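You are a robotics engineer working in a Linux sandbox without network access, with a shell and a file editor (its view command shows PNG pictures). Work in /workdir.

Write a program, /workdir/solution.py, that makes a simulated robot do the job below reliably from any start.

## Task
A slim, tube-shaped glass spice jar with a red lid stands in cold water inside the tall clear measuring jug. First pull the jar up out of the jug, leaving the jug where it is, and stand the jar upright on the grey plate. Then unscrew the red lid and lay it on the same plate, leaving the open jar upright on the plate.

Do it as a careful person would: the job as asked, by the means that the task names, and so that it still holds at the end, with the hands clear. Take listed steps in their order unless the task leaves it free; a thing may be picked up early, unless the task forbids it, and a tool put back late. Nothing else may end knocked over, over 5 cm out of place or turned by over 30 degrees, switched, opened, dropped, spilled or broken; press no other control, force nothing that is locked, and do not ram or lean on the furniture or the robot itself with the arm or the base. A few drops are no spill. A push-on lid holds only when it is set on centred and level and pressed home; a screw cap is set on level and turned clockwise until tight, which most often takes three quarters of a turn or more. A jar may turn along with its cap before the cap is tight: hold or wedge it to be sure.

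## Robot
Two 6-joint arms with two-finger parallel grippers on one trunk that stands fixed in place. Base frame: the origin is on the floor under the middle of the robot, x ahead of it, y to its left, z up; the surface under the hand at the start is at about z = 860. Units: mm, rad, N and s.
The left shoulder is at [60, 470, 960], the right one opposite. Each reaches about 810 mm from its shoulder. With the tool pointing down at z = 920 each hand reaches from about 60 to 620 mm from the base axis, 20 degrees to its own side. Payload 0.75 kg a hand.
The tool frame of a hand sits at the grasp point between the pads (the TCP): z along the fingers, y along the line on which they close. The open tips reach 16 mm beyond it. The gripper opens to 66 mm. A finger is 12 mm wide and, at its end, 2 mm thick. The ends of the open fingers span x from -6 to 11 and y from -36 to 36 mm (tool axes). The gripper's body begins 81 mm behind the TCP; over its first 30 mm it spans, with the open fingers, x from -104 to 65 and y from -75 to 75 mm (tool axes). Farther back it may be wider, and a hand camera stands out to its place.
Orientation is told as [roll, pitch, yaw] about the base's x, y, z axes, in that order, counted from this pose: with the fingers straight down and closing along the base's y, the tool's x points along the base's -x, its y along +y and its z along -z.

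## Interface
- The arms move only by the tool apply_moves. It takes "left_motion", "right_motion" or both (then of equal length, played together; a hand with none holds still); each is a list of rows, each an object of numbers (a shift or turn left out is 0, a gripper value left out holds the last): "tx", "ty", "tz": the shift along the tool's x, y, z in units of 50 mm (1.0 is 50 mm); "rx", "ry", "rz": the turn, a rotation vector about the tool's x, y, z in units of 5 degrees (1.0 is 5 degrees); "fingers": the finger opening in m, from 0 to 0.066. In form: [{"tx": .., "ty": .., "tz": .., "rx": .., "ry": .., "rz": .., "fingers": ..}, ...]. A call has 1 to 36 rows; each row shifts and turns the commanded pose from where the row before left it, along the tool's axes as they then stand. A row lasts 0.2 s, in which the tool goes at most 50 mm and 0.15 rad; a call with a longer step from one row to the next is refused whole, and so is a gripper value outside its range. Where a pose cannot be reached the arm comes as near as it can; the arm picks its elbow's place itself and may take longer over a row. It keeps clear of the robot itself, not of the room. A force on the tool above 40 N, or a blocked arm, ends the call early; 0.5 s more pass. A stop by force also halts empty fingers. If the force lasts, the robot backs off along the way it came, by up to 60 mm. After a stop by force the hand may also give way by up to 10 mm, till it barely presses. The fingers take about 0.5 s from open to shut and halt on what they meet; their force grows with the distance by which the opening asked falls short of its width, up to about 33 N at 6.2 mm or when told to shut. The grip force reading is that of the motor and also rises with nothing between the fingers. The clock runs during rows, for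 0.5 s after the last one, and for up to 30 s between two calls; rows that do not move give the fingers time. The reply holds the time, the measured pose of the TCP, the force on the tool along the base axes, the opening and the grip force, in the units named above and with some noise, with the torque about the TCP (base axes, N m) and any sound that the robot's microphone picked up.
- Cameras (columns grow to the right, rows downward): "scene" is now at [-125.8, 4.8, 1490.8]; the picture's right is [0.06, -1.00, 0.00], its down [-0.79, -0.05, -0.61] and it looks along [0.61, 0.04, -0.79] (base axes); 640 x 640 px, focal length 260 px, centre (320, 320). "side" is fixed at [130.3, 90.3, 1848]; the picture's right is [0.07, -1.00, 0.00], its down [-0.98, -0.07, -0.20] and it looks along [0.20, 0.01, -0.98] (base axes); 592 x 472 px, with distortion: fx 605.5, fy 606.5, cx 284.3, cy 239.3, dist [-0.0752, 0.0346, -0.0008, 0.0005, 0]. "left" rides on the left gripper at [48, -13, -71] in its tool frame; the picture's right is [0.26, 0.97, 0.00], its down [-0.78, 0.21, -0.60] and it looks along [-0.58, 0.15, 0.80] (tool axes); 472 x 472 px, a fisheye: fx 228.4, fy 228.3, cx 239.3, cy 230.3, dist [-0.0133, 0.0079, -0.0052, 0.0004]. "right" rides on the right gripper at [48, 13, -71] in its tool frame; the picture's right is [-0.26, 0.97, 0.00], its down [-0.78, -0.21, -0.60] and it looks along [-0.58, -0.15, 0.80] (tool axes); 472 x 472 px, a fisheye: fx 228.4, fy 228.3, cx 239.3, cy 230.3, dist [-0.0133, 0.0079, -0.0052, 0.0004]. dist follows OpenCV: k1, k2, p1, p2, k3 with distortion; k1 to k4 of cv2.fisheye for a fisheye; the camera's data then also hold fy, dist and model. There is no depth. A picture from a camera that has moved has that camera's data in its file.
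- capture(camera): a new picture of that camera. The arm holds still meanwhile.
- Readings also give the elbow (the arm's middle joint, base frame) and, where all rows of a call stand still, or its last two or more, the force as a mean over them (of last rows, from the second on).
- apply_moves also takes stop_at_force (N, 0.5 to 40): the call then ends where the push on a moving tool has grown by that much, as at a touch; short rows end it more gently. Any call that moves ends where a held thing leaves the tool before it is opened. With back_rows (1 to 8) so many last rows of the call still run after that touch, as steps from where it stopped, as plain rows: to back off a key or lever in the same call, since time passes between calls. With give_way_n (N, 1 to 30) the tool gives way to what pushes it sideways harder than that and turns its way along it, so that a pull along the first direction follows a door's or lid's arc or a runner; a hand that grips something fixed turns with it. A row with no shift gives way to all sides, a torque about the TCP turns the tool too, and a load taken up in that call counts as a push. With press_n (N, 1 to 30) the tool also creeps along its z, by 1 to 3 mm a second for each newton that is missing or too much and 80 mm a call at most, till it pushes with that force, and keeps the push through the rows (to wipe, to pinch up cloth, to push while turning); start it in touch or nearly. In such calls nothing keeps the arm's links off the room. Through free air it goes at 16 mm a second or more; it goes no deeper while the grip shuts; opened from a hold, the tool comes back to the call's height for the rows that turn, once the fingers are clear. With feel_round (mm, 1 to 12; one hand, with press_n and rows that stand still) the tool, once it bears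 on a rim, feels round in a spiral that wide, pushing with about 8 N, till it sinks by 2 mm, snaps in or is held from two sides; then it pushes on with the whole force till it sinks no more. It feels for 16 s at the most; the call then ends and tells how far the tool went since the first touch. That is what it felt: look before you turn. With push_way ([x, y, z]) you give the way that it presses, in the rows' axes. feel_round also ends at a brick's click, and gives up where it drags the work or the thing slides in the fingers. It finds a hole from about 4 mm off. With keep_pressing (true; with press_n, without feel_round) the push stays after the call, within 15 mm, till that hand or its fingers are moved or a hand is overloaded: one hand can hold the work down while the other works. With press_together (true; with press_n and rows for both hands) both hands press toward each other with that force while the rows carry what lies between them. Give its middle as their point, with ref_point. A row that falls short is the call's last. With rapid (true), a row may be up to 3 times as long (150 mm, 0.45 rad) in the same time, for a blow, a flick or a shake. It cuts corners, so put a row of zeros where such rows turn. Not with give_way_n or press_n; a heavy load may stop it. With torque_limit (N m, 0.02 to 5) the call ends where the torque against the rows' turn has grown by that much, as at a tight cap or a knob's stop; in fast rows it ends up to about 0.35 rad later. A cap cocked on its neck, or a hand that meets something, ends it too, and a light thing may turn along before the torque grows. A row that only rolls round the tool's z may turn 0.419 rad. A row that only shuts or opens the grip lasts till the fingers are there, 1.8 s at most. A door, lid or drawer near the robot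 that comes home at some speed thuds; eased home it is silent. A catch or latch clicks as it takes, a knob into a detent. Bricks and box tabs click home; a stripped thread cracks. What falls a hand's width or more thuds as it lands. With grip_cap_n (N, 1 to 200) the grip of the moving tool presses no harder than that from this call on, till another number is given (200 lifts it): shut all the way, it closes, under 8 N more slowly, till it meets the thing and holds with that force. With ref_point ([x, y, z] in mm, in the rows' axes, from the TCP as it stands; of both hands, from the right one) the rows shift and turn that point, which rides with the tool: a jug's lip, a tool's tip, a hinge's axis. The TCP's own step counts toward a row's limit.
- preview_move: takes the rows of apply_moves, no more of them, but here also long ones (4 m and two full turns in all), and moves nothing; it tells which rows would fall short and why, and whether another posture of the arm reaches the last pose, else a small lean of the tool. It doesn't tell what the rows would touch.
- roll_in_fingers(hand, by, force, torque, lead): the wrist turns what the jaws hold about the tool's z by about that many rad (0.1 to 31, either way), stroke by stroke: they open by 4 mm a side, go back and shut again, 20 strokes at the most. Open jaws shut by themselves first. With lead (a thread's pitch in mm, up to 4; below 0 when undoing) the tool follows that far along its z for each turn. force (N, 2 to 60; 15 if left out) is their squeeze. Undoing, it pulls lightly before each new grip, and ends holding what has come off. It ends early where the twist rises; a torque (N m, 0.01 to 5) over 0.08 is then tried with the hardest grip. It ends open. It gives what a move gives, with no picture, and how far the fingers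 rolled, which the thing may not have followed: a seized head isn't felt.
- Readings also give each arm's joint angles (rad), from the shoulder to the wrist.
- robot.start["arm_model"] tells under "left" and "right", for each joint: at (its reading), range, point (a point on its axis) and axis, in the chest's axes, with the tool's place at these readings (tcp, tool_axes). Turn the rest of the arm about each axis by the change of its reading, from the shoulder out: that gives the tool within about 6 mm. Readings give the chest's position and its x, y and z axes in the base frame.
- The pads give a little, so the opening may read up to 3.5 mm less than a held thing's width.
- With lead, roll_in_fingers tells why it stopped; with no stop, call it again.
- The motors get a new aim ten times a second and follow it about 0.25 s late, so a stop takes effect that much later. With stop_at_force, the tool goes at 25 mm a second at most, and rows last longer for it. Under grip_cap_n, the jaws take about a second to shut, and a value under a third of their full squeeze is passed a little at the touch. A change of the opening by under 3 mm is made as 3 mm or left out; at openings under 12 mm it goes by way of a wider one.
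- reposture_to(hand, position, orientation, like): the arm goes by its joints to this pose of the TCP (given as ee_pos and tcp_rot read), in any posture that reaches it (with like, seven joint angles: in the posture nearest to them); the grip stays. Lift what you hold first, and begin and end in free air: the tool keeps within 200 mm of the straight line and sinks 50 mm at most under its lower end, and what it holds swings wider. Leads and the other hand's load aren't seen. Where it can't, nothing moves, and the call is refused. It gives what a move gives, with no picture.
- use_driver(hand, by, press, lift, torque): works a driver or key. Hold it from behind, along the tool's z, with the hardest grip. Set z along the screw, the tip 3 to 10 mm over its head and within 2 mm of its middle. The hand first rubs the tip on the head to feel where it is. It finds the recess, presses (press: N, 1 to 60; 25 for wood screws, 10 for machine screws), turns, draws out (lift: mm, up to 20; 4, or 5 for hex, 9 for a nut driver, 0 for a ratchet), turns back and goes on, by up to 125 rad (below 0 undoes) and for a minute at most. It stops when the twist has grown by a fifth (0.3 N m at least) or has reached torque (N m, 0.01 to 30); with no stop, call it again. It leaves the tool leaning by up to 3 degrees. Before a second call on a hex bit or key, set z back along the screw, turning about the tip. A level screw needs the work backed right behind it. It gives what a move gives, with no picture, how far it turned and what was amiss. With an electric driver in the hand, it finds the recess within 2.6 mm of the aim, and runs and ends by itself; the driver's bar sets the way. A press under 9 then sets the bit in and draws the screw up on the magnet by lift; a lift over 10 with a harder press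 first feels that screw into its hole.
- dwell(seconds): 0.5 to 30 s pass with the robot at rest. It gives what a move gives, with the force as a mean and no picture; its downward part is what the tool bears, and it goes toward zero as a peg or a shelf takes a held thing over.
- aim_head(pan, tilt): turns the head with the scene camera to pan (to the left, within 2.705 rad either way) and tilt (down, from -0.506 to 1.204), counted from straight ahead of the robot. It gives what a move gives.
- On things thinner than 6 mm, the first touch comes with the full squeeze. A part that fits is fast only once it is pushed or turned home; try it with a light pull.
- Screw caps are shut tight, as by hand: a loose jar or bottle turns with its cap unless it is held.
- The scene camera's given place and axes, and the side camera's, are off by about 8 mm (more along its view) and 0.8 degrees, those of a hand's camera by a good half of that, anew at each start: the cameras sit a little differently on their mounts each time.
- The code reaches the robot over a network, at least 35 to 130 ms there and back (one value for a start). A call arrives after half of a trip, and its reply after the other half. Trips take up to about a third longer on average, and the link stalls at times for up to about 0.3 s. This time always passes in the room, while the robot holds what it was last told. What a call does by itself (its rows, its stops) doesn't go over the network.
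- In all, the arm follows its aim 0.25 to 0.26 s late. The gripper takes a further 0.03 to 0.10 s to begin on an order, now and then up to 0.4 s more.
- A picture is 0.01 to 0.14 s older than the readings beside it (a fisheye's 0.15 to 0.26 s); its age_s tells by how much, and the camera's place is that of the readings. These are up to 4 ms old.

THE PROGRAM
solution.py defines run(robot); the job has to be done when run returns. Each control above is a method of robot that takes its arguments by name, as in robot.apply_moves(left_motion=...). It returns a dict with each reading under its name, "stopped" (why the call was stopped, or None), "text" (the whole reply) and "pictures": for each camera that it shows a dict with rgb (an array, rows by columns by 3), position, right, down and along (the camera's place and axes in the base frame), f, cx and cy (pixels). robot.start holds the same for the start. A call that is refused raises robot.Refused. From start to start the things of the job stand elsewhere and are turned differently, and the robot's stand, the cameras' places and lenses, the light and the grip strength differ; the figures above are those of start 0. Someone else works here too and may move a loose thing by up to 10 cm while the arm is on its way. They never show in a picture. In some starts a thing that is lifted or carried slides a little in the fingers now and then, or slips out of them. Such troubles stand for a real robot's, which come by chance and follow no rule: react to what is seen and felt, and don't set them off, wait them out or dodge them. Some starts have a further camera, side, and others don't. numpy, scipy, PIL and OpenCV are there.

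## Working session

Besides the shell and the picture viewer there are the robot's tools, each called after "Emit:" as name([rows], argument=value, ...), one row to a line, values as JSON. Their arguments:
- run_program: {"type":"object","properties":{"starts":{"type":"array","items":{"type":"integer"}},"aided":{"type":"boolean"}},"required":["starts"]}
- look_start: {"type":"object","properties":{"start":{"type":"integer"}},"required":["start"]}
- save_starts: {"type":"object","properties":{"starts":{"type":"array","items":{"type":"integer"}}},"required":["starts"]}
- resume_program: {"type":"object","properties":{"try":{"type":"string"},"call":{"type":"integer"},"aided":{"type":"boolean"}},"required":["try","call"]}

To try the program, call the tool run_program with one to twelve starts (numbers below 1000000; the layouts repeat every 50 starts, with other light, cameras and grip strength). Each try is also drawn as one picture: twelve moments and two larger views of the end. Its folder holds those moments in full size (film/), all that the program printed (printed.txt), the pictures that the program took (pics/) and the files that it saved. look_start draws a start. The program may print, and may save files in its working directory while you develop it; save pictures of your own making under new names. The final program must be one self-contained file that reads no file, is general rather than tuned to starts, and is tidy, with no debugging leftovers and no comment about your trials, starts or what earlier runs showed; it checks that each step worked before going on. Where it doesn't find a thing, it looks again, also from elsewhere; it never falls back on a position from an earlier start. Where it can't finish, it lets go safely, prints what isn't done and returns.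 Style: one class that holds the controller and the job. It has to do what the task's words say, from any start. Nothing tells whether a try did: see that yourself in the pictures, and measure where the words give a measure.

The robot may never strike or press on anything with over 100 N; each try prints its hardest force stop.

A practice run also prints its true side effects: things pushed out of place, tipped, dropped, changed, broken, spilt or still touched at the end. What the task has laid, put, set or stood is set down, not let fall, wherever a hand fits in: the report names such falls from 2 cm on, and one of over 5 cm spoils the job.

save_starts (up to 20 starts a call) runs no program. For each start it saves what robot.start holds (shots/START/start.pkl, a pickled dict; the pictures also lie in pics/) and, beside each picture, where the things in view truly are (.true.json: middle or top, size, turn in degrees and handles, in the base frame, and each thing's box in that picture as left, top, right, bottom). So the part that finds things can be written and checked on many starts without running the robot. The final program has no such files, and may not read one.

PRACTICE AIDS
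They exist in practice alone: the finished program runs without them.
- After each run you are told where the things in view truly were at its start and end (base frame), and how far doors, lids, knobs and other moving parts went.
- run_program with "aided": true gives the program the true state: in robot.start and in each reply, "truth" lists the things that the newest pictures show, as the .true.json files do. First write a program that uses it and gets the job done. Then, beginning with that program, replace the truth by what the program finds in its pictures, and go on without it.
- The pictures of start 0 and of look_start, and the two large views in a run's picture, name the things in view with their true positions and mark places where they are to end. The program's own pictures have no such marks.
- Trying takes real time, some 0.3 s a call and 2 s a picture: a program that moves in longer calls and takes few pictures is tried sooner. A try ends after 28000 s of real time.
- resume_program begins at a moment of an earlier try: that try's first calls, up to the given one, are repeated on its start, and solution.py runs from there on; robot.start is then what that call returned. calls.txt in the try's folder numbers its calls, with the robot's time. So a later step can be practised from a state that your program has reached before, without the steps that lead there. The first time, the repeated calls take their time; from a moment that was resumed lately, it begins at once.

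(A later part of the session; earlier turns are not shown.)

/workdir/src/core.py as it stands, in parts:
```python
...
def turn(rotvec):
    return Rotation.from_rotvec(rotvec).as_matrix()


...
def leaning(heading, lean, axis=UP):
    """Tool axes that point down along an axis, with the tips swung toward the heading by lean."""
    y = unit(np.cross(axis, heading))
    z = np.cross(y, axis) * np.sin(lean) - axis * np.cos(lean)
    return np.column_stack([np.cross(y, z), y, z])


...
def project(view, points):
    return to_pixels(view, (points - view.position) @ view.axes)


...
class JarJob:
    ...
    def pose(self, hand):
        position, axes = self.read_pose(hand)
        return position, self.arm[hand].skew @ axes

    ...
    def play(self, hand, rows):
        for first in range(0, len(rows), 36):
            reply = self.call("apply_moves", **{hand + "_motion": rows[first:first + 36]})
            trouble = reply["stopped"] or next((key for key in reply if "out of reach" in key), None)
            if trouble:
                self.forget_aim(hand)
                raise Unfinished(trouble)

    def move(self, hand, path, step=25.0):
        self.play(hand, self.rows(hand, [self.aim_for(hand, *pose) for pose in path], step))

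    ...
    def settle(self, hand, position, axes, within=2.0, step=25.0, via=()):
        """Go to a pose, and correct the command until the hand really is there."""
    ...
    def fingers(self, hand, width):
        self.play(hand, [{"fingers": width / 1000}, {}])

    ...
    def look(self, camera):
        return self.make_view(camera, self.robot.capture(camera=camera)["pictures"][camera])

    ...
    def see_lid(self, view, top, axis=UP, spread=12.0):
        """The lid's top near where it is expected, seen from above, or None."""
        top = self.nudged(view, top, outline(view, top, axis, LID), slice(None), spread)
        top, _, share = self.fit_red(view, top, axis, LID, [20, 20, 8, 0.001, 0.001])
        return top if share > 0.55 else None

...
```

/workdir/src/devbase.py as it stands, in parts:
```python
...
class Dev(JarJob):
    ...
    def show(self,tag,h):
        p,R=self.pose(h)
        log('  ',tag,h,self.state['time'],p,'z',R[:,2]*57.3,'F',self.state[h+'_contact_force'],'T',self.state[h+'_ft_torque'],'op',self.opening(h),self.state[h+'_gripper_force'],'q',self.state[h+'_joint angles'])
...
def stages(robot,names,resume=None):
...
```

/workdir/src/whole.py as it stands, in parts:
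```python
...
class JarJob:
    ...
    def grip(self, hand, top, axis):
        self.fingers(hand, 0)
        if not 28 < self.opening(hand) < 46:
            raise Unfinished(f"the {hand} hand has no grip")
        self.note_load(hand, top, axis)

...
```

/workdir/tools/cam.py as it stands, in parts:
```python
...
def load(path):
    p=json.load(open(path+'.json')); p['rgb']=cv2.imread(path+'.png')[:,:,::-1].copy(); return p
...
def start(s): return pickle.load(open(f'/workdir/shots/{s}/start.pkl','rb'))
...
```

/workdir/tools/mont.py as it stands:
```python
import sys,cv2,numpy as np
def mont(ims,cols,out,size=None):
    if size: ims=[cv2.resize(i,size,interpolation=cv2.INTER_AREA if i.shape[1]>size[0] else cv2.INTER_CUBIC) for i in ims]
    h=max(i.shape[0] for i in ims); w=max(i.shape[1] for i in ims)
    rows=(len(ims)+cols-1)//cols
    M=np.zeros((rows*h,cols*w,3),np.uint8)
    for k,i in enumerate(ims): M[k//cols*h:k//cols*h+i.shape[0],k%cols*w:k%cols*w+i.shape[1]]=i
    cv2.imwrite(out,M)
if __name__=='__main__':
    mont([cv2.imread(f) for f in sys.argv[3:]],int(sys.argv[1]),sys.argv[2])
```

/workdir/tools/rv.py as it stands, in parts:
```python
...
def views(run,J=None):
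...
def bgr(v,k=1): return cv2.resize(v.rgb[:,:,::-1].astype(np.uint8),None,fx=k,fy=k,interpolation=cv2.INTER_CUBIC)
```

```bash
cd /workdir && cat src/job.py; echo ------; cat src/devbase.py; echo ------; cat src/exp5.py; cat mk.sh; cat tools/rv.py
```

```text
    # ---- Holding

    def grip(self, hand, top, axis):
        self.fingers(hand, 0)
        if not 28 < self.opening(hand) < 46:
            raise Unfinished(f"the {hand} hand has no grip")
        self.note_load(hand, top, axis)

    def note_load(self, hand, top, axis):
        position, axes = self.pose(hand)
        self.arm[hand].load = axes.T @ (top - position), axes.T @ axis

    def held(self, hand):
        position, axes = self.pose(hand)
        top, axis = self.arm[hand].load
        return position + axes @ top, axes @ axis

    def let_go(self, hand, width=66):
        self.fingers(hand, width)
        self.arm[hand].load = None

    def carrying(self, hand, foot, heading=None, height=JAR_HEIGHT):
        """The pose that has the load's foot at a place: upright, or tilted no more than the arm's reach needs."""
        top, axis = self.arm[hand].load
        out = self.outward(hand, foot)
        upright = leaning(out if heading is None else heading, 0) @ leaning(np.cross([0, 1, 0], axis), 0, axis).T
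        for tilt in np.arange(0, 0.9, 0.01):
            axes = turn(np.cross(out, UP) * tilt) @ upright
            position = foot - axes @ (top - axis * height)
            if self.reaches(hand, position, axes):
                return position, axes
        raise Unfinished(f"the {hand} hand does not reach far enough")

    def take_by_lid(self, hand, top, least):
        for height, within, width in ((110, 8, 66), (68, 5, 53), (26, 3, 53), (20, 2, 48), (4, 2, 48)):
            self.settle(hand, *self.from_above(hand, top + UP * height, least), within, 35.0 if height > 60 else 10.0)
            if abs(self.opening(hand) - width) > 3:
                self.fingers(hand, width)
            view = self.look(hand)
            guesses = [top] + (self.red_blobs(view, top[2]) if height > 60 else [])
            seen = [self.see_lid(view, guess) for guess in guesses if norm(guess - top) < 150]
            seen = [place for place in seen if place is not None]
            if not seen:
                raise Unfinished("the lid is not seen")
            top = seen[0]
        self.grip(hand, top, UP)
        self.check_lid(hand)

    def check_lid(self, hand):
        top, axis = self.held(hand)
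        top = self.see_lid(self.look(hand), top, axis)
        if top is None:
            raise Unfinished("the lid is not in the hand")
        self.note_load(hand, top, axis)

    def lift(self, hand):
        top, axis = self.held(hand)
        foot = top - axis * JAR_HEIGHT
        path = [self.carrying(hand, foot + UP * share * (JUG_RIM_Z + 28 - foot[2])) for share in (0.15, 0.45, 0.75, 1)]
        self.settle(hand, *path[-1], within=10, step=15.0, via=path[:-1])

    def present(self, hand):
        arm = self.arm[hand]
        foot = np.array([200, 60 * arm.side, 957.0])
        heading = -self.outward(arm.other, foot)
        self.settle(hand, *self.carrying(hand, foot, heading), within=5, via=[self.carrying(hand, foot + UP * 80, heading)])
        self.check_lid(hand)

    def take_by_body(self, hand, height, pitch):
        arm = self.arm[hand]
        top, axis = self.held(arm.other)

        def grip_pose(back):
            point = top - axis * (JAR_HEIGHT - height)
            axes = leaning(self.outward(hand, point), np.pi / 2 - pitch, axis)
            return point - axes @ [PAD_X, 0, back], axes

        arm.skew = np.eye(3)
        self.move(hand, [self.from_above(hand, arm.shoulder + self.outward(hand, top) * 270 + UP * 150)], 35.0)
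        self.swing(hand, *grip_pose(115))
        for back, within, spread in ((85, 5, 30.0), (45, 2, 10.0)):
            self.settle(hand, *grip_pose(back), within, 15.0)
            seen = self.see_jar(self.look(hand), top, axis, spread)
            if seen is None:
                raise Unfinished("the jar is not seen")
            top, axis = seen
        self.settle(hand, *grip_pose(0), step=12.0)
        self.grip(hand, top, axis)

    def leave_upward(self, hand):
        position, axes = self.pose(hand)
        back = -self.outward(hand, position)
        self.move(hand, [(position + UP * 25, axes), (position + UP * 40 + back * 60, axes), self.rest_pose(hand)], 20.0)

    def leave_sideways(self, hand):
        position, axes = self.pose(hand)
        out = self.outward(hand, position)
        position = position - out * 55 + UP * 25
        self.move(hand, [(position + out * 55 - UP * 17, axes), (position, axes), (np.array([*position[:2], 1035]), axes)], 15.0)
        self.swing(hand, *self.from_above(hand, self.arm[hand].shoulder + out * 270 + UP * 150))

    def set_down(self, hand, spot, height=JAR_HEIGHT):
        position, axes = self.carrying(hand, spot, height=height)
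        self.settle(hand, *self.carrying(hand, spot + UP * 20, height=height), step=15.0)
        for depth in (7, 15, 23):
            self.move(hand, [(position - UP * depth, axes)], 4.0)
            short = self.pose(hand)[0][2] - (position[2] - depth)
            if short > 6:
                self.move(hand, [(position + UP * (short - depth - 2), axes)], 4.0)
                return
        raise Unfinished("the plate is not felt")

    def find_plate(self):
        for camera in self.fixed_cameras:
            plate = self.see_plate(self.look(camera), np.array([430, 0, 0.0]), 480)
            if plate is not None:
                self.plate = plate
                return
        raise Unfinished("the plate is not seen")

    def look_at_plate(self, hand, height):
        self.settle(hand, *self.carrying(hand, self.plate - self.outward(hand, self.plate) * 40 + UP * (183 - height), height=height), within=10)
        view = self.look(hand)
        plate = self.see_plate(view, self.plate, 130)
        if plate is None:
            raise Unfinished("the plate is not seen")
        self.plate = plate

    # ---- The job

    def prepare(self):
        for hand in HANDS:
            self.calibrate(self.make_view(hand, self.robot.start["pictures"][hand]))
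            position, _ = self.pose(hand)
            self.move(hand, [self.from_above(hand, np.array([*position[:2], max(position[2], 1100)])), self.rest_pose(hand)], 35.0)

    def pull_out(self):
        view = self.look("scene")
        tops = self.red_blobs(view, JUG_FLOOR_Z + JAR_HEIGHT)
        top = min(tops, key=lambda top: norm(top - [430, 150, 967]))
        self.take_by_lid("left", top, 0.13)
        self.lift("left")
        self.check_lid("left")
        self.find_plate()

    def hand_over(self):
        self.direct = False
        hand = "left"
        position, axes = self.carrying(hand, self.plate - self.outward(hand, self.plate) * 20)
        if (axes @ self.arm[hand].load[1])[2] > np.cos(0.06):
            self.direct = True
            return
        self.present("left")
        self.take_by_body("right", 57, 0.27)
        self.let_go("left")
        self.leave_upward("left")
        seen = self.see_jar(self.look("right"), *self.held("right"), 8.0)
        if seen:
            self.note_load("right", *seen)

    def stand(self):
        if self.direct:
            hand = "left"
            self.look_at_plate(hand, JAR_HEIGHT)
            self.set_down(hand, self.plate - self.outward(hand, self.plate) * 20)
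            self.top = self.held(hand)[0]
            self.let_go(hand)
            self.leave_upward(hand)
            return
        hand = "right"
        spot = self.plate + self.outward(hand, self.plate) * 10
        top, axis = self.held(hand)
        near = self.arm[hand].shoulder * [1, 1, 0] + self.outward(hand, spot) * min(norm((spot - self.arm[hand].shoulder)[:2]), 470) + UP * (top[2] - JAR_HEIGHT)
        self.settle(hand, *self.carrying(hand, spot + UP * 45), within=5, via=[self.carrying(hand, near)])
        top, axis = self.held(hand)
        for camera in self.fixed_cameras:
            view = self.look(camera)
            plate = self.see_plate(view, self.plate, 130)
            lid = on_level(view, project(view, self.nudged(view, top, outline(view, top, axis, LID), slice(None), 45)), top[2])
            self.dbg = (camera, plate, lid, top)
            if plate is not None:
                self.plate = plate
                spot = plate + top - lid + self.outward(hand, plate) * 10
                break
        self.set_down(hand, spot)
        self.top = self.held(hand)[0]
        self.let_go(hand)
        self.leave_sideways(hand)

    def take_up(self):
        self.worker = hand = self.nearest_hand(self.top)
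        self.take_by_lid(hand, self.top, 0.0)
        self.lift(hand)
        self.present(hand)
        self.take_by_body(self.arm[hand].other, 30, 0.0)

    def align(self):
        hand = self.worker
        top, axis = self.held(hand)
        self.let_go(hand, 55)
        heading = self.outward(hand, top)
        for height in (10, 3):
            axes = leaning(heading, 0, axis)
            self.settle(hand, top - axes @ [0, 0, height], axes, within=1.5, step=10.0)
            seen = self.see_lid(self.look(hand), top, axis)
            if seen is None:
                raise Unfinished("the lid is not seen")
            top = seen
        self.top, self.axis = top, axis

    def unscrew(self):
        hand = self.worker
        for _ in range(4):
            reply = self.call("roll_in_fingers", hand=hand, by=-3.0, force=40, lead=-3.0)
            self.forget_aim(hand)
            self.look(hand)
            if self.opening(hand) < 41:
                break
------


np.set_printoptions(suppress=True,precision=1,linewidth=220)
import pickle,traceback
LOG=open('log.txt','w')
def log(*a): print(*a,file=LOG,flush=True)
def deg(v): return np.degrees(v[:2])
class Dev(JarJob):
    known=('stopped','text','time','pictures','truth','stops so far')
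    def __init__(self,robot,resume=None):
        self.rec=[]; self.T={}; self.tag=''; self.n=0; self.marks={}; self.npic=0
        if resume:
            self.__dict__.update(pickle.loads(pickle.load(open('/workdir/runs/'+resume[0]+'/marks.pkl','rb'))[resume[1]])); self.robot=robot
        else: super().__init__(robot)
        self.take(robot.start)
    def mark(self,name):
        self.state={k:x for k,x in self.state.items() if k not in('pictures','text','truth')}
        self.marks[name]=pickle.dumps({k:v for k,v in vars(self).items() if k not in('robot','marks','rec')}); pickle.dump(self.marks,open('marks.pkl','wb')); log('== MARK',name,'call',self.n,'t',self.state['time']); self.tag=name
    def take(self,r):
        for t in r.get('truth') or []:
            old=self.T.get(t['name'])
            if old and t['name'] in('measuring jug','side plate') and np.linalg.norm(np.subtract(old['centre'],t['centre']))>1.5: log('   MOVED',t['name'],old['centre'],t['centre'],t['yaw'])
            self.T[t['name']]=t
    def call(self,control,**a):
        r=super().call(control,**a); self.take(r); self.n+=1
        if r.get('stopped'): log('   STOP',self.n,r['stopped'])
        for k,x in r.items():
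            if k not in self.known and not k.startswith(('left_','right_','chest','head','stopped')) and 'joints allow' not in k and x is not None: log('   KEY',k,x)
        if control=='roll_in_fingers':
            for h in HANDS: self.show('roll',h)
        return r
    def play(self,hand,rows):
        super().play(hand,rows)
        if getattr(self,'goal',None) is not None: self.errs.append(self.pose(hand)[0]-self.goal)
    def settle(self,hand,position,*a,**k):
        self.goal=position; self.errs=[]
        try: super().settle(hand,position,*a,**k)
        finally: self.goal=None
        log('   settle',hand[0],position,*self.errs,'lead',self.arm[hand].lead)
    def look(self,camera):
        r=self.robot.capture(camera=camera); self.take(r); v=self.make_view(camera,r['pictures'][camera]); self.n+=1
        self.rec.append(dict(camera=camera,state={k:x for k,x in self.state.items() if k not in('pictures','text','truth')},tag=self.tag,T=dict(self.T),arm=pickle.dumps({h:vars(a) for h,a in self.arm.items()})))
        pickle.dump(self.rec,open('log.pkl','wb')); log(f'  look #{len(self.rec)-1}',camera,self.tr())
        return v
    def tr(self):
        return ' | '.join(f"{n[-3:]} {np.array(self.T[n]['centre'],int)} t{self.T[n]['tilt']} y{self.T[n]['yaw']:.0f}" for n in('lid','saffron jar') if n in self.T)
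    def show(self,tag,h):
        p,R=self.pose(h)
        log('  ',tag,h,self.state['time'],p,'z',R[:,2]*57.3,'F',self.state[h+'_contact_force'],'T',self.state[h+'_ft_torque'],'op',self.opening(h),self.state[h+'_gripper_force'],'q',self.state[h+'_joint angles'])
    def fit_red(self,view,top,axis,*a):
        r=super().fit_red(view,top,axis,*a); log('     red',top,deg(axis),'->',r[0],deg(r[1]),f'{r[2]:.2f}'); return r
    def fit_plate(self,view,c):
        r=super().fit_plate(view,c); self.pf.append(r); return r
    def see_plate(self,view,*a):
        self.pf=[]; r=super().see_plate(view,*a); b=max(self.pf,key=lambda f:f[2],default=None)
        log('     plate',view.camera,r,'normal',b and deg(b[1]),[round(float(f[2]),2) for f in self.pf],'true',self.T.get('side plate',{}).get('centre')); return r
    def grip(self,hand,*a):
        try: super().grip(hand,*a)
        finally: self.show('grip',hand)
    def let_go(self,hand,*a):
        self.show('before',hand); super().let_go(hand,*a); self.show('let go',hand)
    def calibrate(self,v):
        r=super().calibrate(v); log('cal',v.camera,r,self.arm[v.camera].camera_place); return r
def stages(robot,names,resume=None):
    j=Dev(robot,resume); go=not resume
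    for n in names:
        go=go or n==resume[1]
        try:
            if go: j.mark(n); getattr(j,n)()
        except Exception as e: log('UNFINISHED',repr(e),traceback.format_exc()[-600:]); print('UNFINISHED',n,repr(e)); return j
    j.mark('end'); return j
------
def run(robot):
    j=stages(robot,'prepare pull_out hand_over stand take_up align unscrew'.split())
    log(getattr(j,'dbg',None))
cat src/core.py src/job.py > src/whole.py; cat src/whole.py src/devbase.py src/$1.py > solution.py; python3 -m py_compile solution.py
import sys; sys.path.insert(0,'/workdir/tools')
from replay import *
import importlib
from whole import *
from types import SimpleNamespace
def views(run,J=None):
    s=int(run.split('start')[-1])%50
    rec=pickle.load(open(run+'/log.pkl','rb')); P=pics(run)[-len(rec):]
    out=[]
    for r,p in zip(rec,P):
        j=(J or JarJob)(FakeRobot(ST)); j.state=r['state']
        for h,a in pickle.loads(r['arm']).items(): vars(j.arm[h]).update(a)
        v=j.make_view(r['camera'],load(p)); v.tag=r['tag']; v.T=r['T']; v.j=j; v.path=p; out.append(v)
    return out
ST=shot(0)
def bgr(v,k=1): return cv2.resize(v.rgb[:,:,::-1].astype(np.uint8),None,fx=k,fy=k,interpolation=cv2.INTER_CUBIC)
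```

```bash
cd /workdir && cut -c1-260 runs/010_start4/log.txt | tail -32; ls runs/010_start7 runs/010_start7/film; tail -8 runs/010_start7/calls.txt | cut -c1-300; tail -8 runs/010_start4/calls.txt | cut -c1-300
```

```text
  look #19 right lid [ 414 -265  961] t1 y164 | jar [ 414 -264  917] t1 y164
     red [ 414.9 -268.1  967.5] [-0.  0.] -> [ 416.1 -268.   969. ] [ 0. -0.] 0.81
   settle r [ 418.  -266.6 1138.2] [ 0.2 -0.9 -3.2] lead [-0.5  0.6  3.5]
   settle r [ 199.1  -57.8 1062.2] [-2.2  0.8  1.2] lead [ 1.7 -0.2  2.4]
  look #20 right lid [ 190  -57 1053] t1 y-120 | jar [ 190  -56 1008] t1 y-120
     red [ 198.8  -60.  1060.7] [-0.2  0.2] -> [ 197.5  -58.8 1060.9] [-0.2  0.2] 0.88
   settle l [176.3  23.3 991.2] [ 0.9  2.1 -4.3] lead [-0.9 -2.1  4.3]
  look #21 left lid [ 191  -58 1050] t1 y-120 | jar [ 190  -57 1006] t1 y-120
     red [ 167.2  -70.3 1054.1] [-1.5 -2.2] -> [ 165.3  -67.1 1051. ] [-2.  -2.4] 0.86
   settle l [158.7 -20.1 983.2] [-1.1  0.2 -2.4] [0.7 1.5 1.1] lead [-0.5 -3.9  5.6]
  look #22 left lid [ 191  -58 1050] t1 y-120 | jar [ 190  -57 1005] t1 y-120
     red [ 167.3  -65.4 1052.1] [-1.7 -1.9] -> [ 167.9  -66.9 1052.6] [-1.8 -2.7] 0.83
   settle l [170.2 -63.6 983.3] [-0.9 -0.5 -3.9] [ 0.7 -0.3  2.7] [-0.8 -0.1  0.4] lead [ 0.4 -2.9  6.3]
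   grip left 140.8 [171.3 -63.7 983.4] z [ 12.  -56.   -2.4] F [-1.9, 12.2, 2.3] T [-0.24, 0.04, 0.1] op 40.9 32.4 q [1.368, 0.337, 0.0, 2.119, 0.012, -0.841, -0.049]
== MARK align call 77 t 140.8
   before right 140.8 [ 197.1  -57.9 1059.9] z [  0.   -1.2 -57.3] F [-1.5, -5.1, -0.7] T [0.36, 0.03, -0.07] op 37.8 33.2 q [1.253, 0.278, 0.0, 1.201, -0.009, 1.684, -0.578]
   let go right 142.0 [ 197.8  -58.1 1059.9] z [  0.   -1.3 -57.3] F [-1.3, 1.0, 2.0] T [-0.29, 0.0, -0.03] op 54.8 0.1 q [1.251, 0.279, 0.0, 1.201, -0.009, 1.684, -0.578]
   settle r [ 197.7  -59.6 1067.4] [ 1.1 -1.4  1.7] [ 0.2  1.3 -0. ] lead [ 0.3 -0.1  0.7]
  look #23 right lid [ 188  -59 1048] t1 y-121 | jar [ 187  -59 1004] t1 y-121
     red [ 195.7  -62.7 1055.6] [0.2 0.8] -> [ 195.8  -61.8 1055.6] [0.2 0.8] 0.75
   settle r [ 195.8  -61.8 1058.6] [-0.6 -0.9 -1. ] lead [0.9 0.8 1.7]
  look #24 right lid [ 188  -60 1048] t1 y-121 | jar [ 187  -60 1004] t1 y-121
     red [ 195.3  -62.5 1055.1] [0.2 0.8] -> [ 195.2  -61.3 1055.8] [0.2 0.8] 0.78
== MARK unscrew call 83 t 149.8
   STOP 84 the arm has no room for the strokes
   KEY fingers rolled -2.234
   KEY strokes 6
   roll left 192.7 [168.9 -65.9 981.4] z [ 11.5 -56.1  -2.4] F [0.4, 0.5, -0.4] T [0.07, -0.04, 0.07] op 40.9 32.7 q [1.372, 0.346, 0.0, 2.11, 0.005, -0.845, -0.037]
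   roll right 192.7 [ 197.   -63.7 1058.9] z [ -0.5  -2.9 -57.2] F [-0.5, -7.7, 0.0] T [0.44, -0.11, -0.04] op 37.4 32.7 q [1.25, 0.281, 0.0, 1.201, -0.009, 1.71, -3.06]
  look #25 right lid [ 189  -63 1049] t3 y9 | jar [ 187  -61 1003] t3 y-120
== MARK end call 85 t 192.7
('scene', array([ 404. , -280.3,  868.7]), array([ 419.1, -294.6, 1019.7]), array([ 409.8, -275.1, 1019.7]))
runs/010_start7:
calls.txt
film
film.png
log.pkl
log.txt
marks.pkl
pics
printed.txt
solution.py

runs/010_start7/film:
00_0s.png
01_13s.png
02_24s.png
03_42s.png
04_47s.png
05_65s.png
06_75s.png
07_93s.png
08_106s.png
09_129s.png
10_147s.png
11_209s.png
86 159.5 s capture
87 161.8 s apply_moves
88 164.2 s apply_moves
89 164.4 s capture
90 206.4 s roll_in_fingers
91 206.5 s capture
92 209.0 s roll_in_fingers
93 209.1 s capture
78 142.0 s apply_moves
79 144.8 s apply_moves
80 147.3 s apply_moves
81 147.4 s capture
82 149.8 s apply_moves
83 149.9 s capture
84 192.7 s roll_in_fingers
85 192.8 s capture
```

View /workdir/runs/010_start4/film.png

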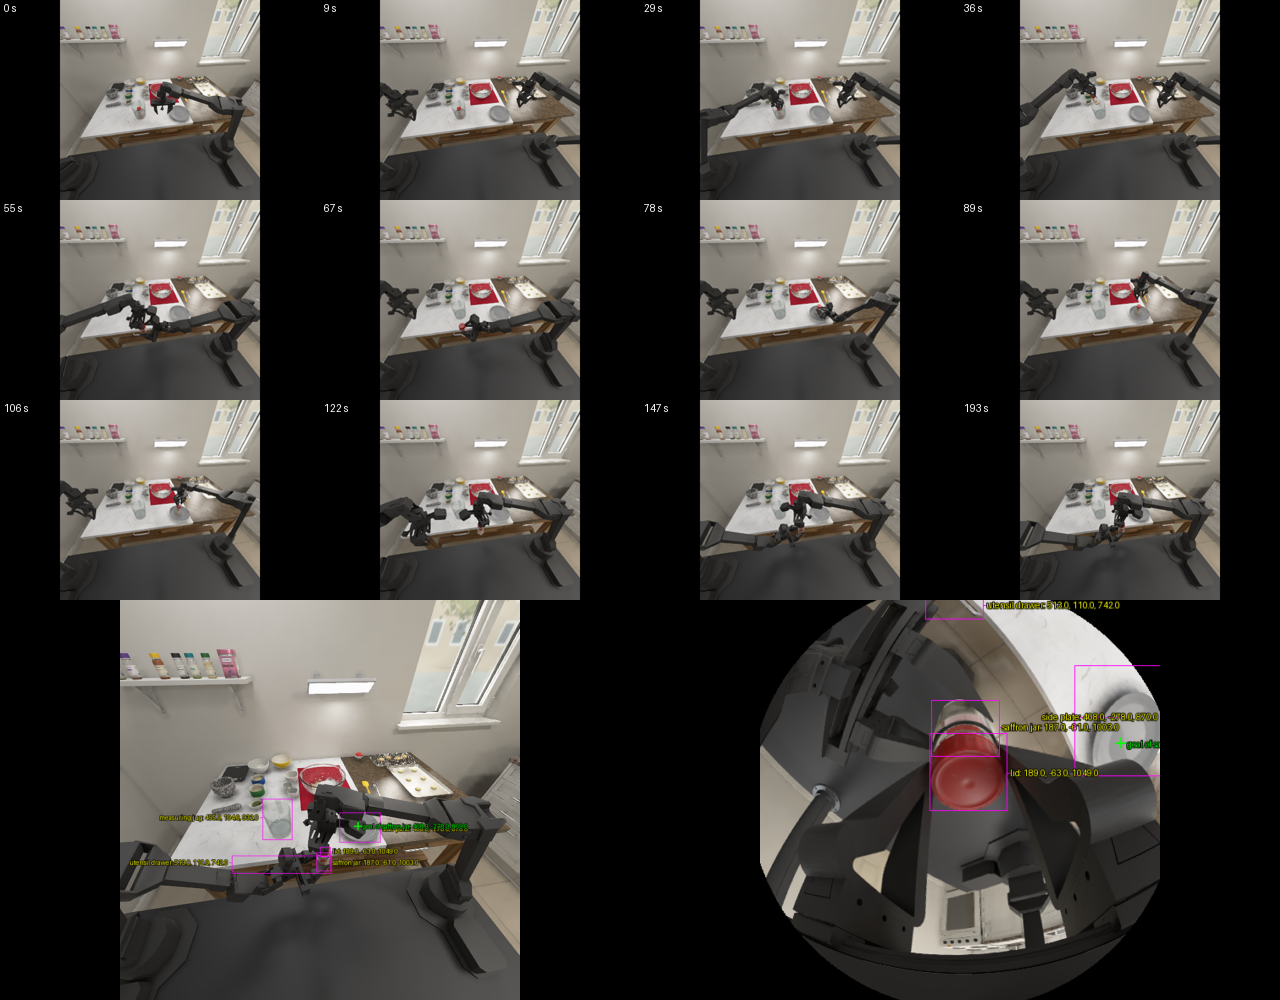

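```bash
cd /workdir && cat tools/clear.py; python3 -c "
import pickle
s=pickle.load(open('shots/0/start.pkl','rb'))
print(s['arm_model']['right'])
print(s.keys())
"; cat runs/010_start4/printed.txt; ls runs/010_start4/pics | tail -5
```

```text
import numpy as np
from scipy.spatial import cKDTree
from scipy.spatial.transform import Rotation
def box(x,y,z,d=3):
    g=[np.linspace(a,b,max(2,int(abs(b-a)/d)+1)) for a,b in (x,y,z)]
    P=np.stack(np.meshgrid(*g),-1).reshape(-1,3)
    m=np.zeros(len(P),bool)
    for k,(a,b) in enumerate((x,y,z)): m|=(P[:,k]==a)|(P[:,k]==b)
    return P[m]
def hand(op):
    h=op/2; parts={}
    parts['tip']=np.vstack([box((-3,10),(s*h,s*(h+7)),(0,16)) for s in(1,-1)])
    parts['blade']=np.vstack([box((-14,18),(s*(h+2),s*(h+18)),(-31,0)) for s in(1,-1)])
    parts['knuckle']=np.vstack([box((-24,29),(s*(h+5),s*(h+27)),(-66,-31)) for s in(1,-1)])
    parts['rail']=box((-22,22),(-75,75),(-95,-66))
    parts['fish']=box((22,65),(-30,30),(-95,-66))
    parts['dummy']=box((-111,-63),(-21,21),(-133,-96))
    parts['arm']=box((-63,35),(-30,30),(-150,-95))
    return parts
def leaning(out,lean):
    UP=np.array([0,0,1.]); z=out*np.sin(lean)-UP*np.cos(lean); y=np.cross(UP,out); return np.column_stack([np.cross(y,z),y,z])
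def clearance(pitch,h,yaw,lean,tcp_top=4):
    A=hand(39); B=hand(66)
    Ra=leaning(np.array([-np.cos(yaw),np.sin(yaw),0]),lean); Rb=leaning(np.array([1.,0,0]),np.pi/2-pitch)
    best=(1e9,)
    TB={k:cKDTree(v@Rb.T+[0,0,h]-Rb[:,0]*3.6) for k,v in B.items()}
    for ka,a in A.items():
        P=a@Ra.T+[0,0,103+tcp_top]-Ra[:,0]*3.6
        for kb,t in TB.items():
            d=t.query(P)[0].min()
            if d<best[0]: best=(round(d),ka,kb)
    low=min((v@Rb.T)[:,2].min() for v in B.values())+h
    return best,round(low)
if __name__=='__main__':
  for lean in (0,.15):
    for pitch,h in ((0,30),(10,60),(15,55),(15,62),(22,48),(22,55),(30,40)):
        print(lean,pitch,h,[ (y,*clearance(np.radians(pitch),h,np.radians(y),lean)[0]) for y in (0,30,45,60,135)],'low',clearance(np.radians(pitch),h,0,lean)[1])
{'at': [-0.00052, -0.06807, 0.0, 1.72753, -0.00262, 1.49103, 0.00227], 'range': [[-3.05433, 3.05433], [-1.81514, 1.22173], [0.0, 0.0], [0.03491, 3.10669], [-3.05433, 3.05433], [-1.8326, 2.19911], [-3.05433, 3.05433]], 'point': [[60.0, -470.0, -48.1], [60.0, -470.0, 0.0], [60.0, -470.0, 0.0], [99.0, -470.0, 303.4], [298.2, -470.1, 285.6], [397.9, -470.2, 276.8], [396.9, -470.4, 172.1]], 'axis': [[0.0, 0.0, 1.0], [0.0005, 1.0, 0.0], [0.0, 0.0, 0.0], [0.0005, 1.0, 0.0], [0.9961, -0.0004, -0.0885], [0.0002, 1.0, -0.0026], [-0.0089, -0.0026, -1.0]], 'slides': [False, False, False, False, False, False, False], 'tcp': [396.2, -470.7, 77.1], 'tool_axes': [[-1.0, 0.0033, 0.0081], [0.0033, 1.0, -0.0027], [-0.0081, -0.0026, -1.0]]}
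dict_keys(['stopped', 'text', 'time', 'left_ee_pos', 'left_tcp_rot', 'left_contact_force', 'left_ft_torque', 'left_opening', 'left_gripper_force', 'left_joint angles', 'left_elbow', 'right_ee_pos', 'right_tcp_rot', 'right_contact_force', 'right_ft_torque', 'right_opening', 'right_gripper_force', 'right_joint angles', 'right_elbow', 'chest position', 'chest axes', 'head pan, tilt', 'pictures', 'arm_model'])
103_right.png
105_right.json
105_right.png
108_right.json
108_right.png
```

```bash
cd /workdir && cat tools/replay.py && cat > /tmp/a.py <<'E'
import sys; sys.path.insert(0,'/workdir/tools')
from rv import *
ims=[]
for run in ('runs/010_start7','runs/010_start4'):
    V=views(run)
    for v in V:
        if v.camera=='scene' and v.tag=='stand':
            uv=project(v,np.array(v.T['lid']['centre'],float)).astype(int)
            im=bgr(v)[uv[1]-80:uv[1]+80,uv[0]-80:uv[0]+80]
            ims.append(cv2.resize(im,None,fx=4,fy=4,interpolation=cv2.INTER_CUBIC))
cv2.imwrite('out/m.png',np.hstack(ims))
E
python3 /tmp/a.py
```

```text
import sys; sys.path.insert(0,'/workdir/tools'); sys.path.insert(0,'/workdir/src')
import glob,json,pickle,os,re
from cam import load,poly,start as shot
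from mont import mont
import numpy as np, cv2
np.set_printoptions(suppress=True,precision=1,linewidth=200)
class FakeRobot:
    def __init__(s,st): s.start=st
def pics(run):
    fs=sorted(glob.glob(run+'/pics/*.png')); return [f[:-4] for f in fs if not os.path.basename(f).startswith('000')]
```

View /workdir/out/m.png

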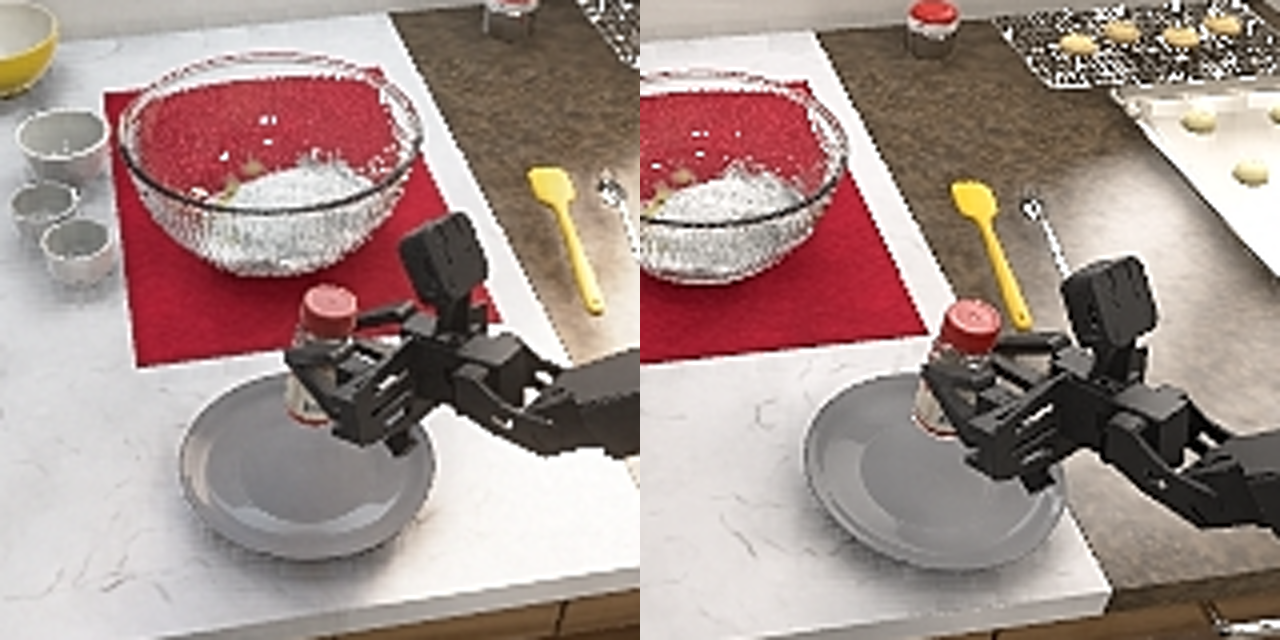

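```bash
cd /workdir && cat > src/exp6.py <<'E'
class X(Dev):
    def roll(self,hand,angle,rise=0.0):
        position,axes=self.arm[hand].aim
        count=int(abs(angle)/0.3)+1
        rows=[]
        for k in range(count):
            rows.append({'rz':np.degrees(angle/count)/5})
            if rise and k%3==2: rows.append({'tz':-rise*3/count/50})
        up=-sum(r.get('tz',0) for r in rows)*50
        self.arm[hand].aim=position-axes[:,2]*up,axes@turn([0,0,angle])
        self.play(hand,rows+[{}])
    def unscrew(self):
        hand=self.worker; other=self.arm[hand].other
        top,axis=self.top,self.axis
        self.fingers(hand,56)
        p,R=self.pose(hand)
        self.move(hand,[(p+axis*22,R)])
        self.roll(hand,2.75-self.state[hand+'_joint angles'][6])
        self.show('wound',hand)
        heading=-self.pose(hand)[1][:,0]
        for height in (10,3):
            axes=leaning(heading,0,axis)
            self.settle(hand,top-axes@[0,0,height],axes,within=1.5,step=10.0)
            top=self.see_lid(self.look(hand),top,axis)
        self.grip(hand,top,axis)
        for k in range(5):
            self.roll(hand,-1.1,0.55)
            self.show('rolled',hand); self.show('holder',other)
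            self.look(other)
        p,R=self.arm[hand].aim
        for up in (5,10,15,20):
            self.play(hand,self.rows(hand,[(p+axis*up,R)],3.0))
            self.show('pulled',hand); self.show('holder',other)
            self.look(other)
Dev=X
def run(robot):
    j=stages(robot,['unscrew'],resume=('010_start4','unscrew'))
E
sh mk.sh exp6
```

```text
(no output)
```

Emit:
resume_program(try="010_start4", call=83, aided=true)

```text
start 4: the program ran to its end; ended at 184 s after 29 calls; force stops 0; side effects: saffron jar is still touched; saffron jar/cap is still touched; picture: runs/011_start4/film.png
truly, at the start (base frame, mm): saffron jar middle [440.0, 104.0, 914.0], turned -90.0 degrees; side plate middle [408.0, -278.0, 870.0], turned -178.0 degrees; lid middle [440.0, 104.0, 958.0], turned -90.0 degrees; measuring jug middle [455.0, 104.0, 932.0], turned 0.0 degrees
truly, at the end (base frame, mm): saffron jar middle [187.0, -61.0, 999.0], turned -120.0 degrees; side plate middle [408.0, -278.0, 870.0], turned -178.0 degrees; lid middle [188.0, -63.0, 1065.0], turned -165.0 degrees; measuring jug middle [455.0, 104.0, 932.0], turned 0.0 degrees; utensil drawer middle [513.0, 110.0, 742.0], slid to 0.0 (shut 0.0, open 340.0)
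truly, parts that move: utensil drawer slides from 0 (shut) to 340 (open) mm: 0 at the start, 0 to 0 on the way, 0 at the end; linen drawer slides from 0 (shut) to 340 (open) mm: 0 at the start, 0 to 0 on the way, 0 at the end
```

```bash
cd /workdir && cut -c1-260 runs/011_start4/log.txt; cat > /tmp/a.py <<'E'
import sys; sys.path.insert(0,'/workdir/tools')
from rv import *
V=views('runs/011_start4')
ims=[bgr(v) for v in V]
cv2.imwrite('out/m.png',np.vstack([np.hstack([ims[1],ims[2],ims[6]]),np.hstack([ims[7],ims[8],ims[10]])]))
E
python3 /tmp/a.py
```

```text
== MARK unscrew call 83 t 149.8
   wound right 154.6 [ 196.6  -63.9 1072.5] z [ -0.8  -2.2 -57.3] F [-4.9, -14.0, -6.8] T [-0.13, 0.02, 0.02] op 54.8 0.1 q [1.246, 0.278, 0.0, 1.161, 0.0, 1.744, 2.747]
   settle r [ 195.2  -61.1 1065.8] [-0.8  0.6  0.9] lead [1.7 0.2 0.8]
  look #0 right lid [ 188  -60 1048] t1 y-121 | jar [ 187  -60 1003] t1 y-121
     red [ 196.3  -60.6 1055.3] [0.2 0.8] -> [ 195.1  -62.4 1055.4] [0.2 0.8] 0.80
   settle r [ 195.1  -62.4 1058.4] [ 2.1  0.5 -1.6] [-0.9  1.1  2.7] [-1.7 -2.  -2.2] [ 0.6  0.6 -0.1] lead [1.6 0.1 2.1]
  look #1 right lid [ 188  -60 1047] t1 y-121 | jar [ 187  -60 1002] t1 y-121
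     red [ 195.2  -61.6 1054.9] [0.2 0.8] -> [ 195.1  -62.4 1055.2] [0.2 0.8] 0.85
   grip right 168.8 [ 195.7  -61.9 1057.9] z [ -0.2  -0.7 -57.3] F [-2.6, -4.3, -0.4] T [0.29, -0.19, -0.07] op 37.8 32.7 q [1.25, 0.255, 0.0, 1.241, 0.0, 1.658, 2.754]
   rolled right 170.7 [ 196.7  -63.3 1057.8] z [ -0.4  -0.9 -57.3] F [-0.6, 3.3, 7.3] T [-0.24, 0.1, -0.07] op 37.6 32.7 q [1.244, 0.255, 0.0, 1.241, 0.003, 1.662, 1.658]
   holder left 170.7 [171.3 -65.3 980. ] z [ 11.9 -56.   -2.7] F [-0.3, 2.5, 0.6] T [-0.06, -0.03, 0.14] op 40.9 33.2 q [1.368, 0.346, 0.0, 2.112, 0.007, -0.838, -0.049]
  look #2 left lid [ 190  -61 1046] t2 y-58 | jar [ 189  -60 1001] t1 y-119
   rolled right 172.7 [ 197.7  -64.2 1057.5] z [ -0.2  -1.2 -57.3] F [-5.9, -18.1, -7.7] T [0.39, -0.26, -0.07] op 37.6 32.4 q [1.244, 0.257, 0.0, 1.241, -0.003, 1.667, 0.557]
   holder left 172.7 [171.2 -65.1 978.9] z [ 11.7 -56.   -2.9] F [0.4, 1.2, 1.4] T [0.0, 0.14, 0.07] op 40.9 32.5 q [1.368, 0.347, 0.0, 2.112, 0.007, -0.838, -0.038]
  look #3 left lid [ 191  -62 1046] t3 y5 | jar [ 189  -61 1000] t3 y-119
   rolled right 174.6 [ 198.9  -64.1 1057.6] z [ -0.2  -1.3 -57.3] F [-3.2, -4.7, 0.1] T [0.36, -0.41, -0.1] op 37.6 32.5 q [1.243, 0.26, 0.0, 1.236, -0.003, 1.67, -0.543]
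   holder left 174.6 [170.6 -65.3 978.6] z [ 11.8 -56.   -2.9] F [-0.2, 1.2, 0.4] T [0.09, 0.44, -0.04] op 40.9 32.8 q [1.368, 0.347, 0.0, 2.114, 0.007, -0.838, -0.017]
  look #4 left lid [ 191  -62 1046] t4 y68 | jar [ 189  -61 1000] t3 y-119
   rolled right 176.6 [ 197.7  -63.1 1057.7] z [ -0.4  -1.2 -57.3] F [-0.5, 0.9, 4.1] T [-0.07, -0.12, -0.09] op 37.6 32.4 q [1.244, 0.26, 0.0, 1.236, 0.0, 1.669, -1.646]
   holder left 176.6 [168.5 -65.7 978.4] z [ 11.5 -56.   -3. ] F [-0.1, 1.8, -0.1] T [-0.14, 0.35, 0.06] op 40.9 33.0 q [1.372, 0.347, 0.0, 2.114, 0.007, -0.838, -0.021]
  look #5 left lid [ 189  -61 1047] t3 y132 | jar [187 -61 999] t3 y-119
   rolled right 178.6 [ 196.9  -62.7 1058.1] z [ -0.6  -1.1 -57.3] F [-2.8, -6.2, -2.3] T [0.21, -0.08, -0.03] op 37.6 32.5 q [1.246, 0.26, 0.0, 1.234, 0.002, 1.669, -2.745]
   holder left 178.6 [168.9 -65.6 978.1] z [ 11.7 -56.   -3. ] F [0.3, 0.7, 0.0] T [0.14, 0.14, 0.05] op 40.9 32.9 q [1.372, 0.347, 0.0, 2.114, 0.007, -0.838, -0.04]
  look #6 left lid [ 189  -61 1047] t2 y-165 | jar [187 -61 999] t2 y-119
   pulled right 179.8 [ 196.6  -63.3 1060.5] z [ -0.6  -1.3 -57.3] F [-7.1, -18.7, -9.5] T [0.41, -0.01, -0.04] op 37.6 32.2 q [1.246, 0.262, 0.0, 1.222, 0.002, 1.682, -2.745]
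   holder left 179.8 [168.8 -65.7 978.1] z [ 11.6 -56.   -2.9] F [-1.0, 0.3, 0.2] T [0.27, 0.16, 0.06] op 40.9 33.0 q [1.372, 0.349, 0.0, 2.114, 0.005, -0.838, -0.044]
  look #7 left lid [ 188  -62 1050] t2 y-165 | jar [187 -61 999] t2 y-119
   pulled right 181.0 [ 196.3  -63.7 1066.1] z [ -0.6  -1.5 -57.3] F [-6.9, -17.6, -11.0] T [0.46, -0.05, -0.05] op 37.6 32.3 q [1.246, 0.264, 0.0, 1.203, 0.002, 1.703, -2.745]
   holder left 181.0 [168.6 -65.8 978.1] z [ 11.5 -56.   -3. ] F [-1.7, 1.5, 0.3] T [0.02, 0.03, 0.07] op 40.9 33.0 q [1.372, 0.349, 0.0, 2.114, 0.003, -0.838, -0.045]
  look #8 left lid [ 188  -62 1055] t2 y-165 | jar [187 -61 999] t2 y-120
   pulled right 182.2 [ 196.7  -63.9 1072.2] z [ -0.5  -1.4 -57.3] F [-7.1, -19.4, -10.9] T [0.44, -0.09, -0.03] op 37.6 32.1 q [1.246, 0.265, 0.0, 1.18, 0.002, 1.723, -2.745]
   holder left 182.2 [168.6 -65.8 978.1] z [ 11.5 -56.1  -3. ] F [-0.5, 1.7, -0.1] T [-0.07, 0.0, 0.04] op 40.9 32.8 q [1.372, 0.349, 0.0, 2.114, 0.003, -0.838, -0.045]
  look #9 left lid [ 188  -62 1061] t2 y-165 | jar [187 -61 999] t2 y-120
   pulled right 183.4 [ 196.7  -64.2 1076.7] z [ -0.6  -1.5 -57.3] F [-7.4, -19.6, -11.4] T [0.45, -0.09, -0.03] op 37.6 32.4 q [1.246, 0.267, 0.0, 1.161, 0.002, 1.74, -2.745]
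   holder left 183.4 [168.7 -65.8 978.1] z [ 11.5 -56.1  -3. ] F [-0.3, 0.9, 0.0] T [-0.06, 0.01, 0.11] op 40.9 33.1 q [1.372, 0.349, 0.0, 2.112, 0.003, -0.838, -0.045]
  look #10 left lid [ 188  -63 1065] t2 y-165 | jar [187 -61 999] t2 y-120
== MARK end call 112 t 183.4
```

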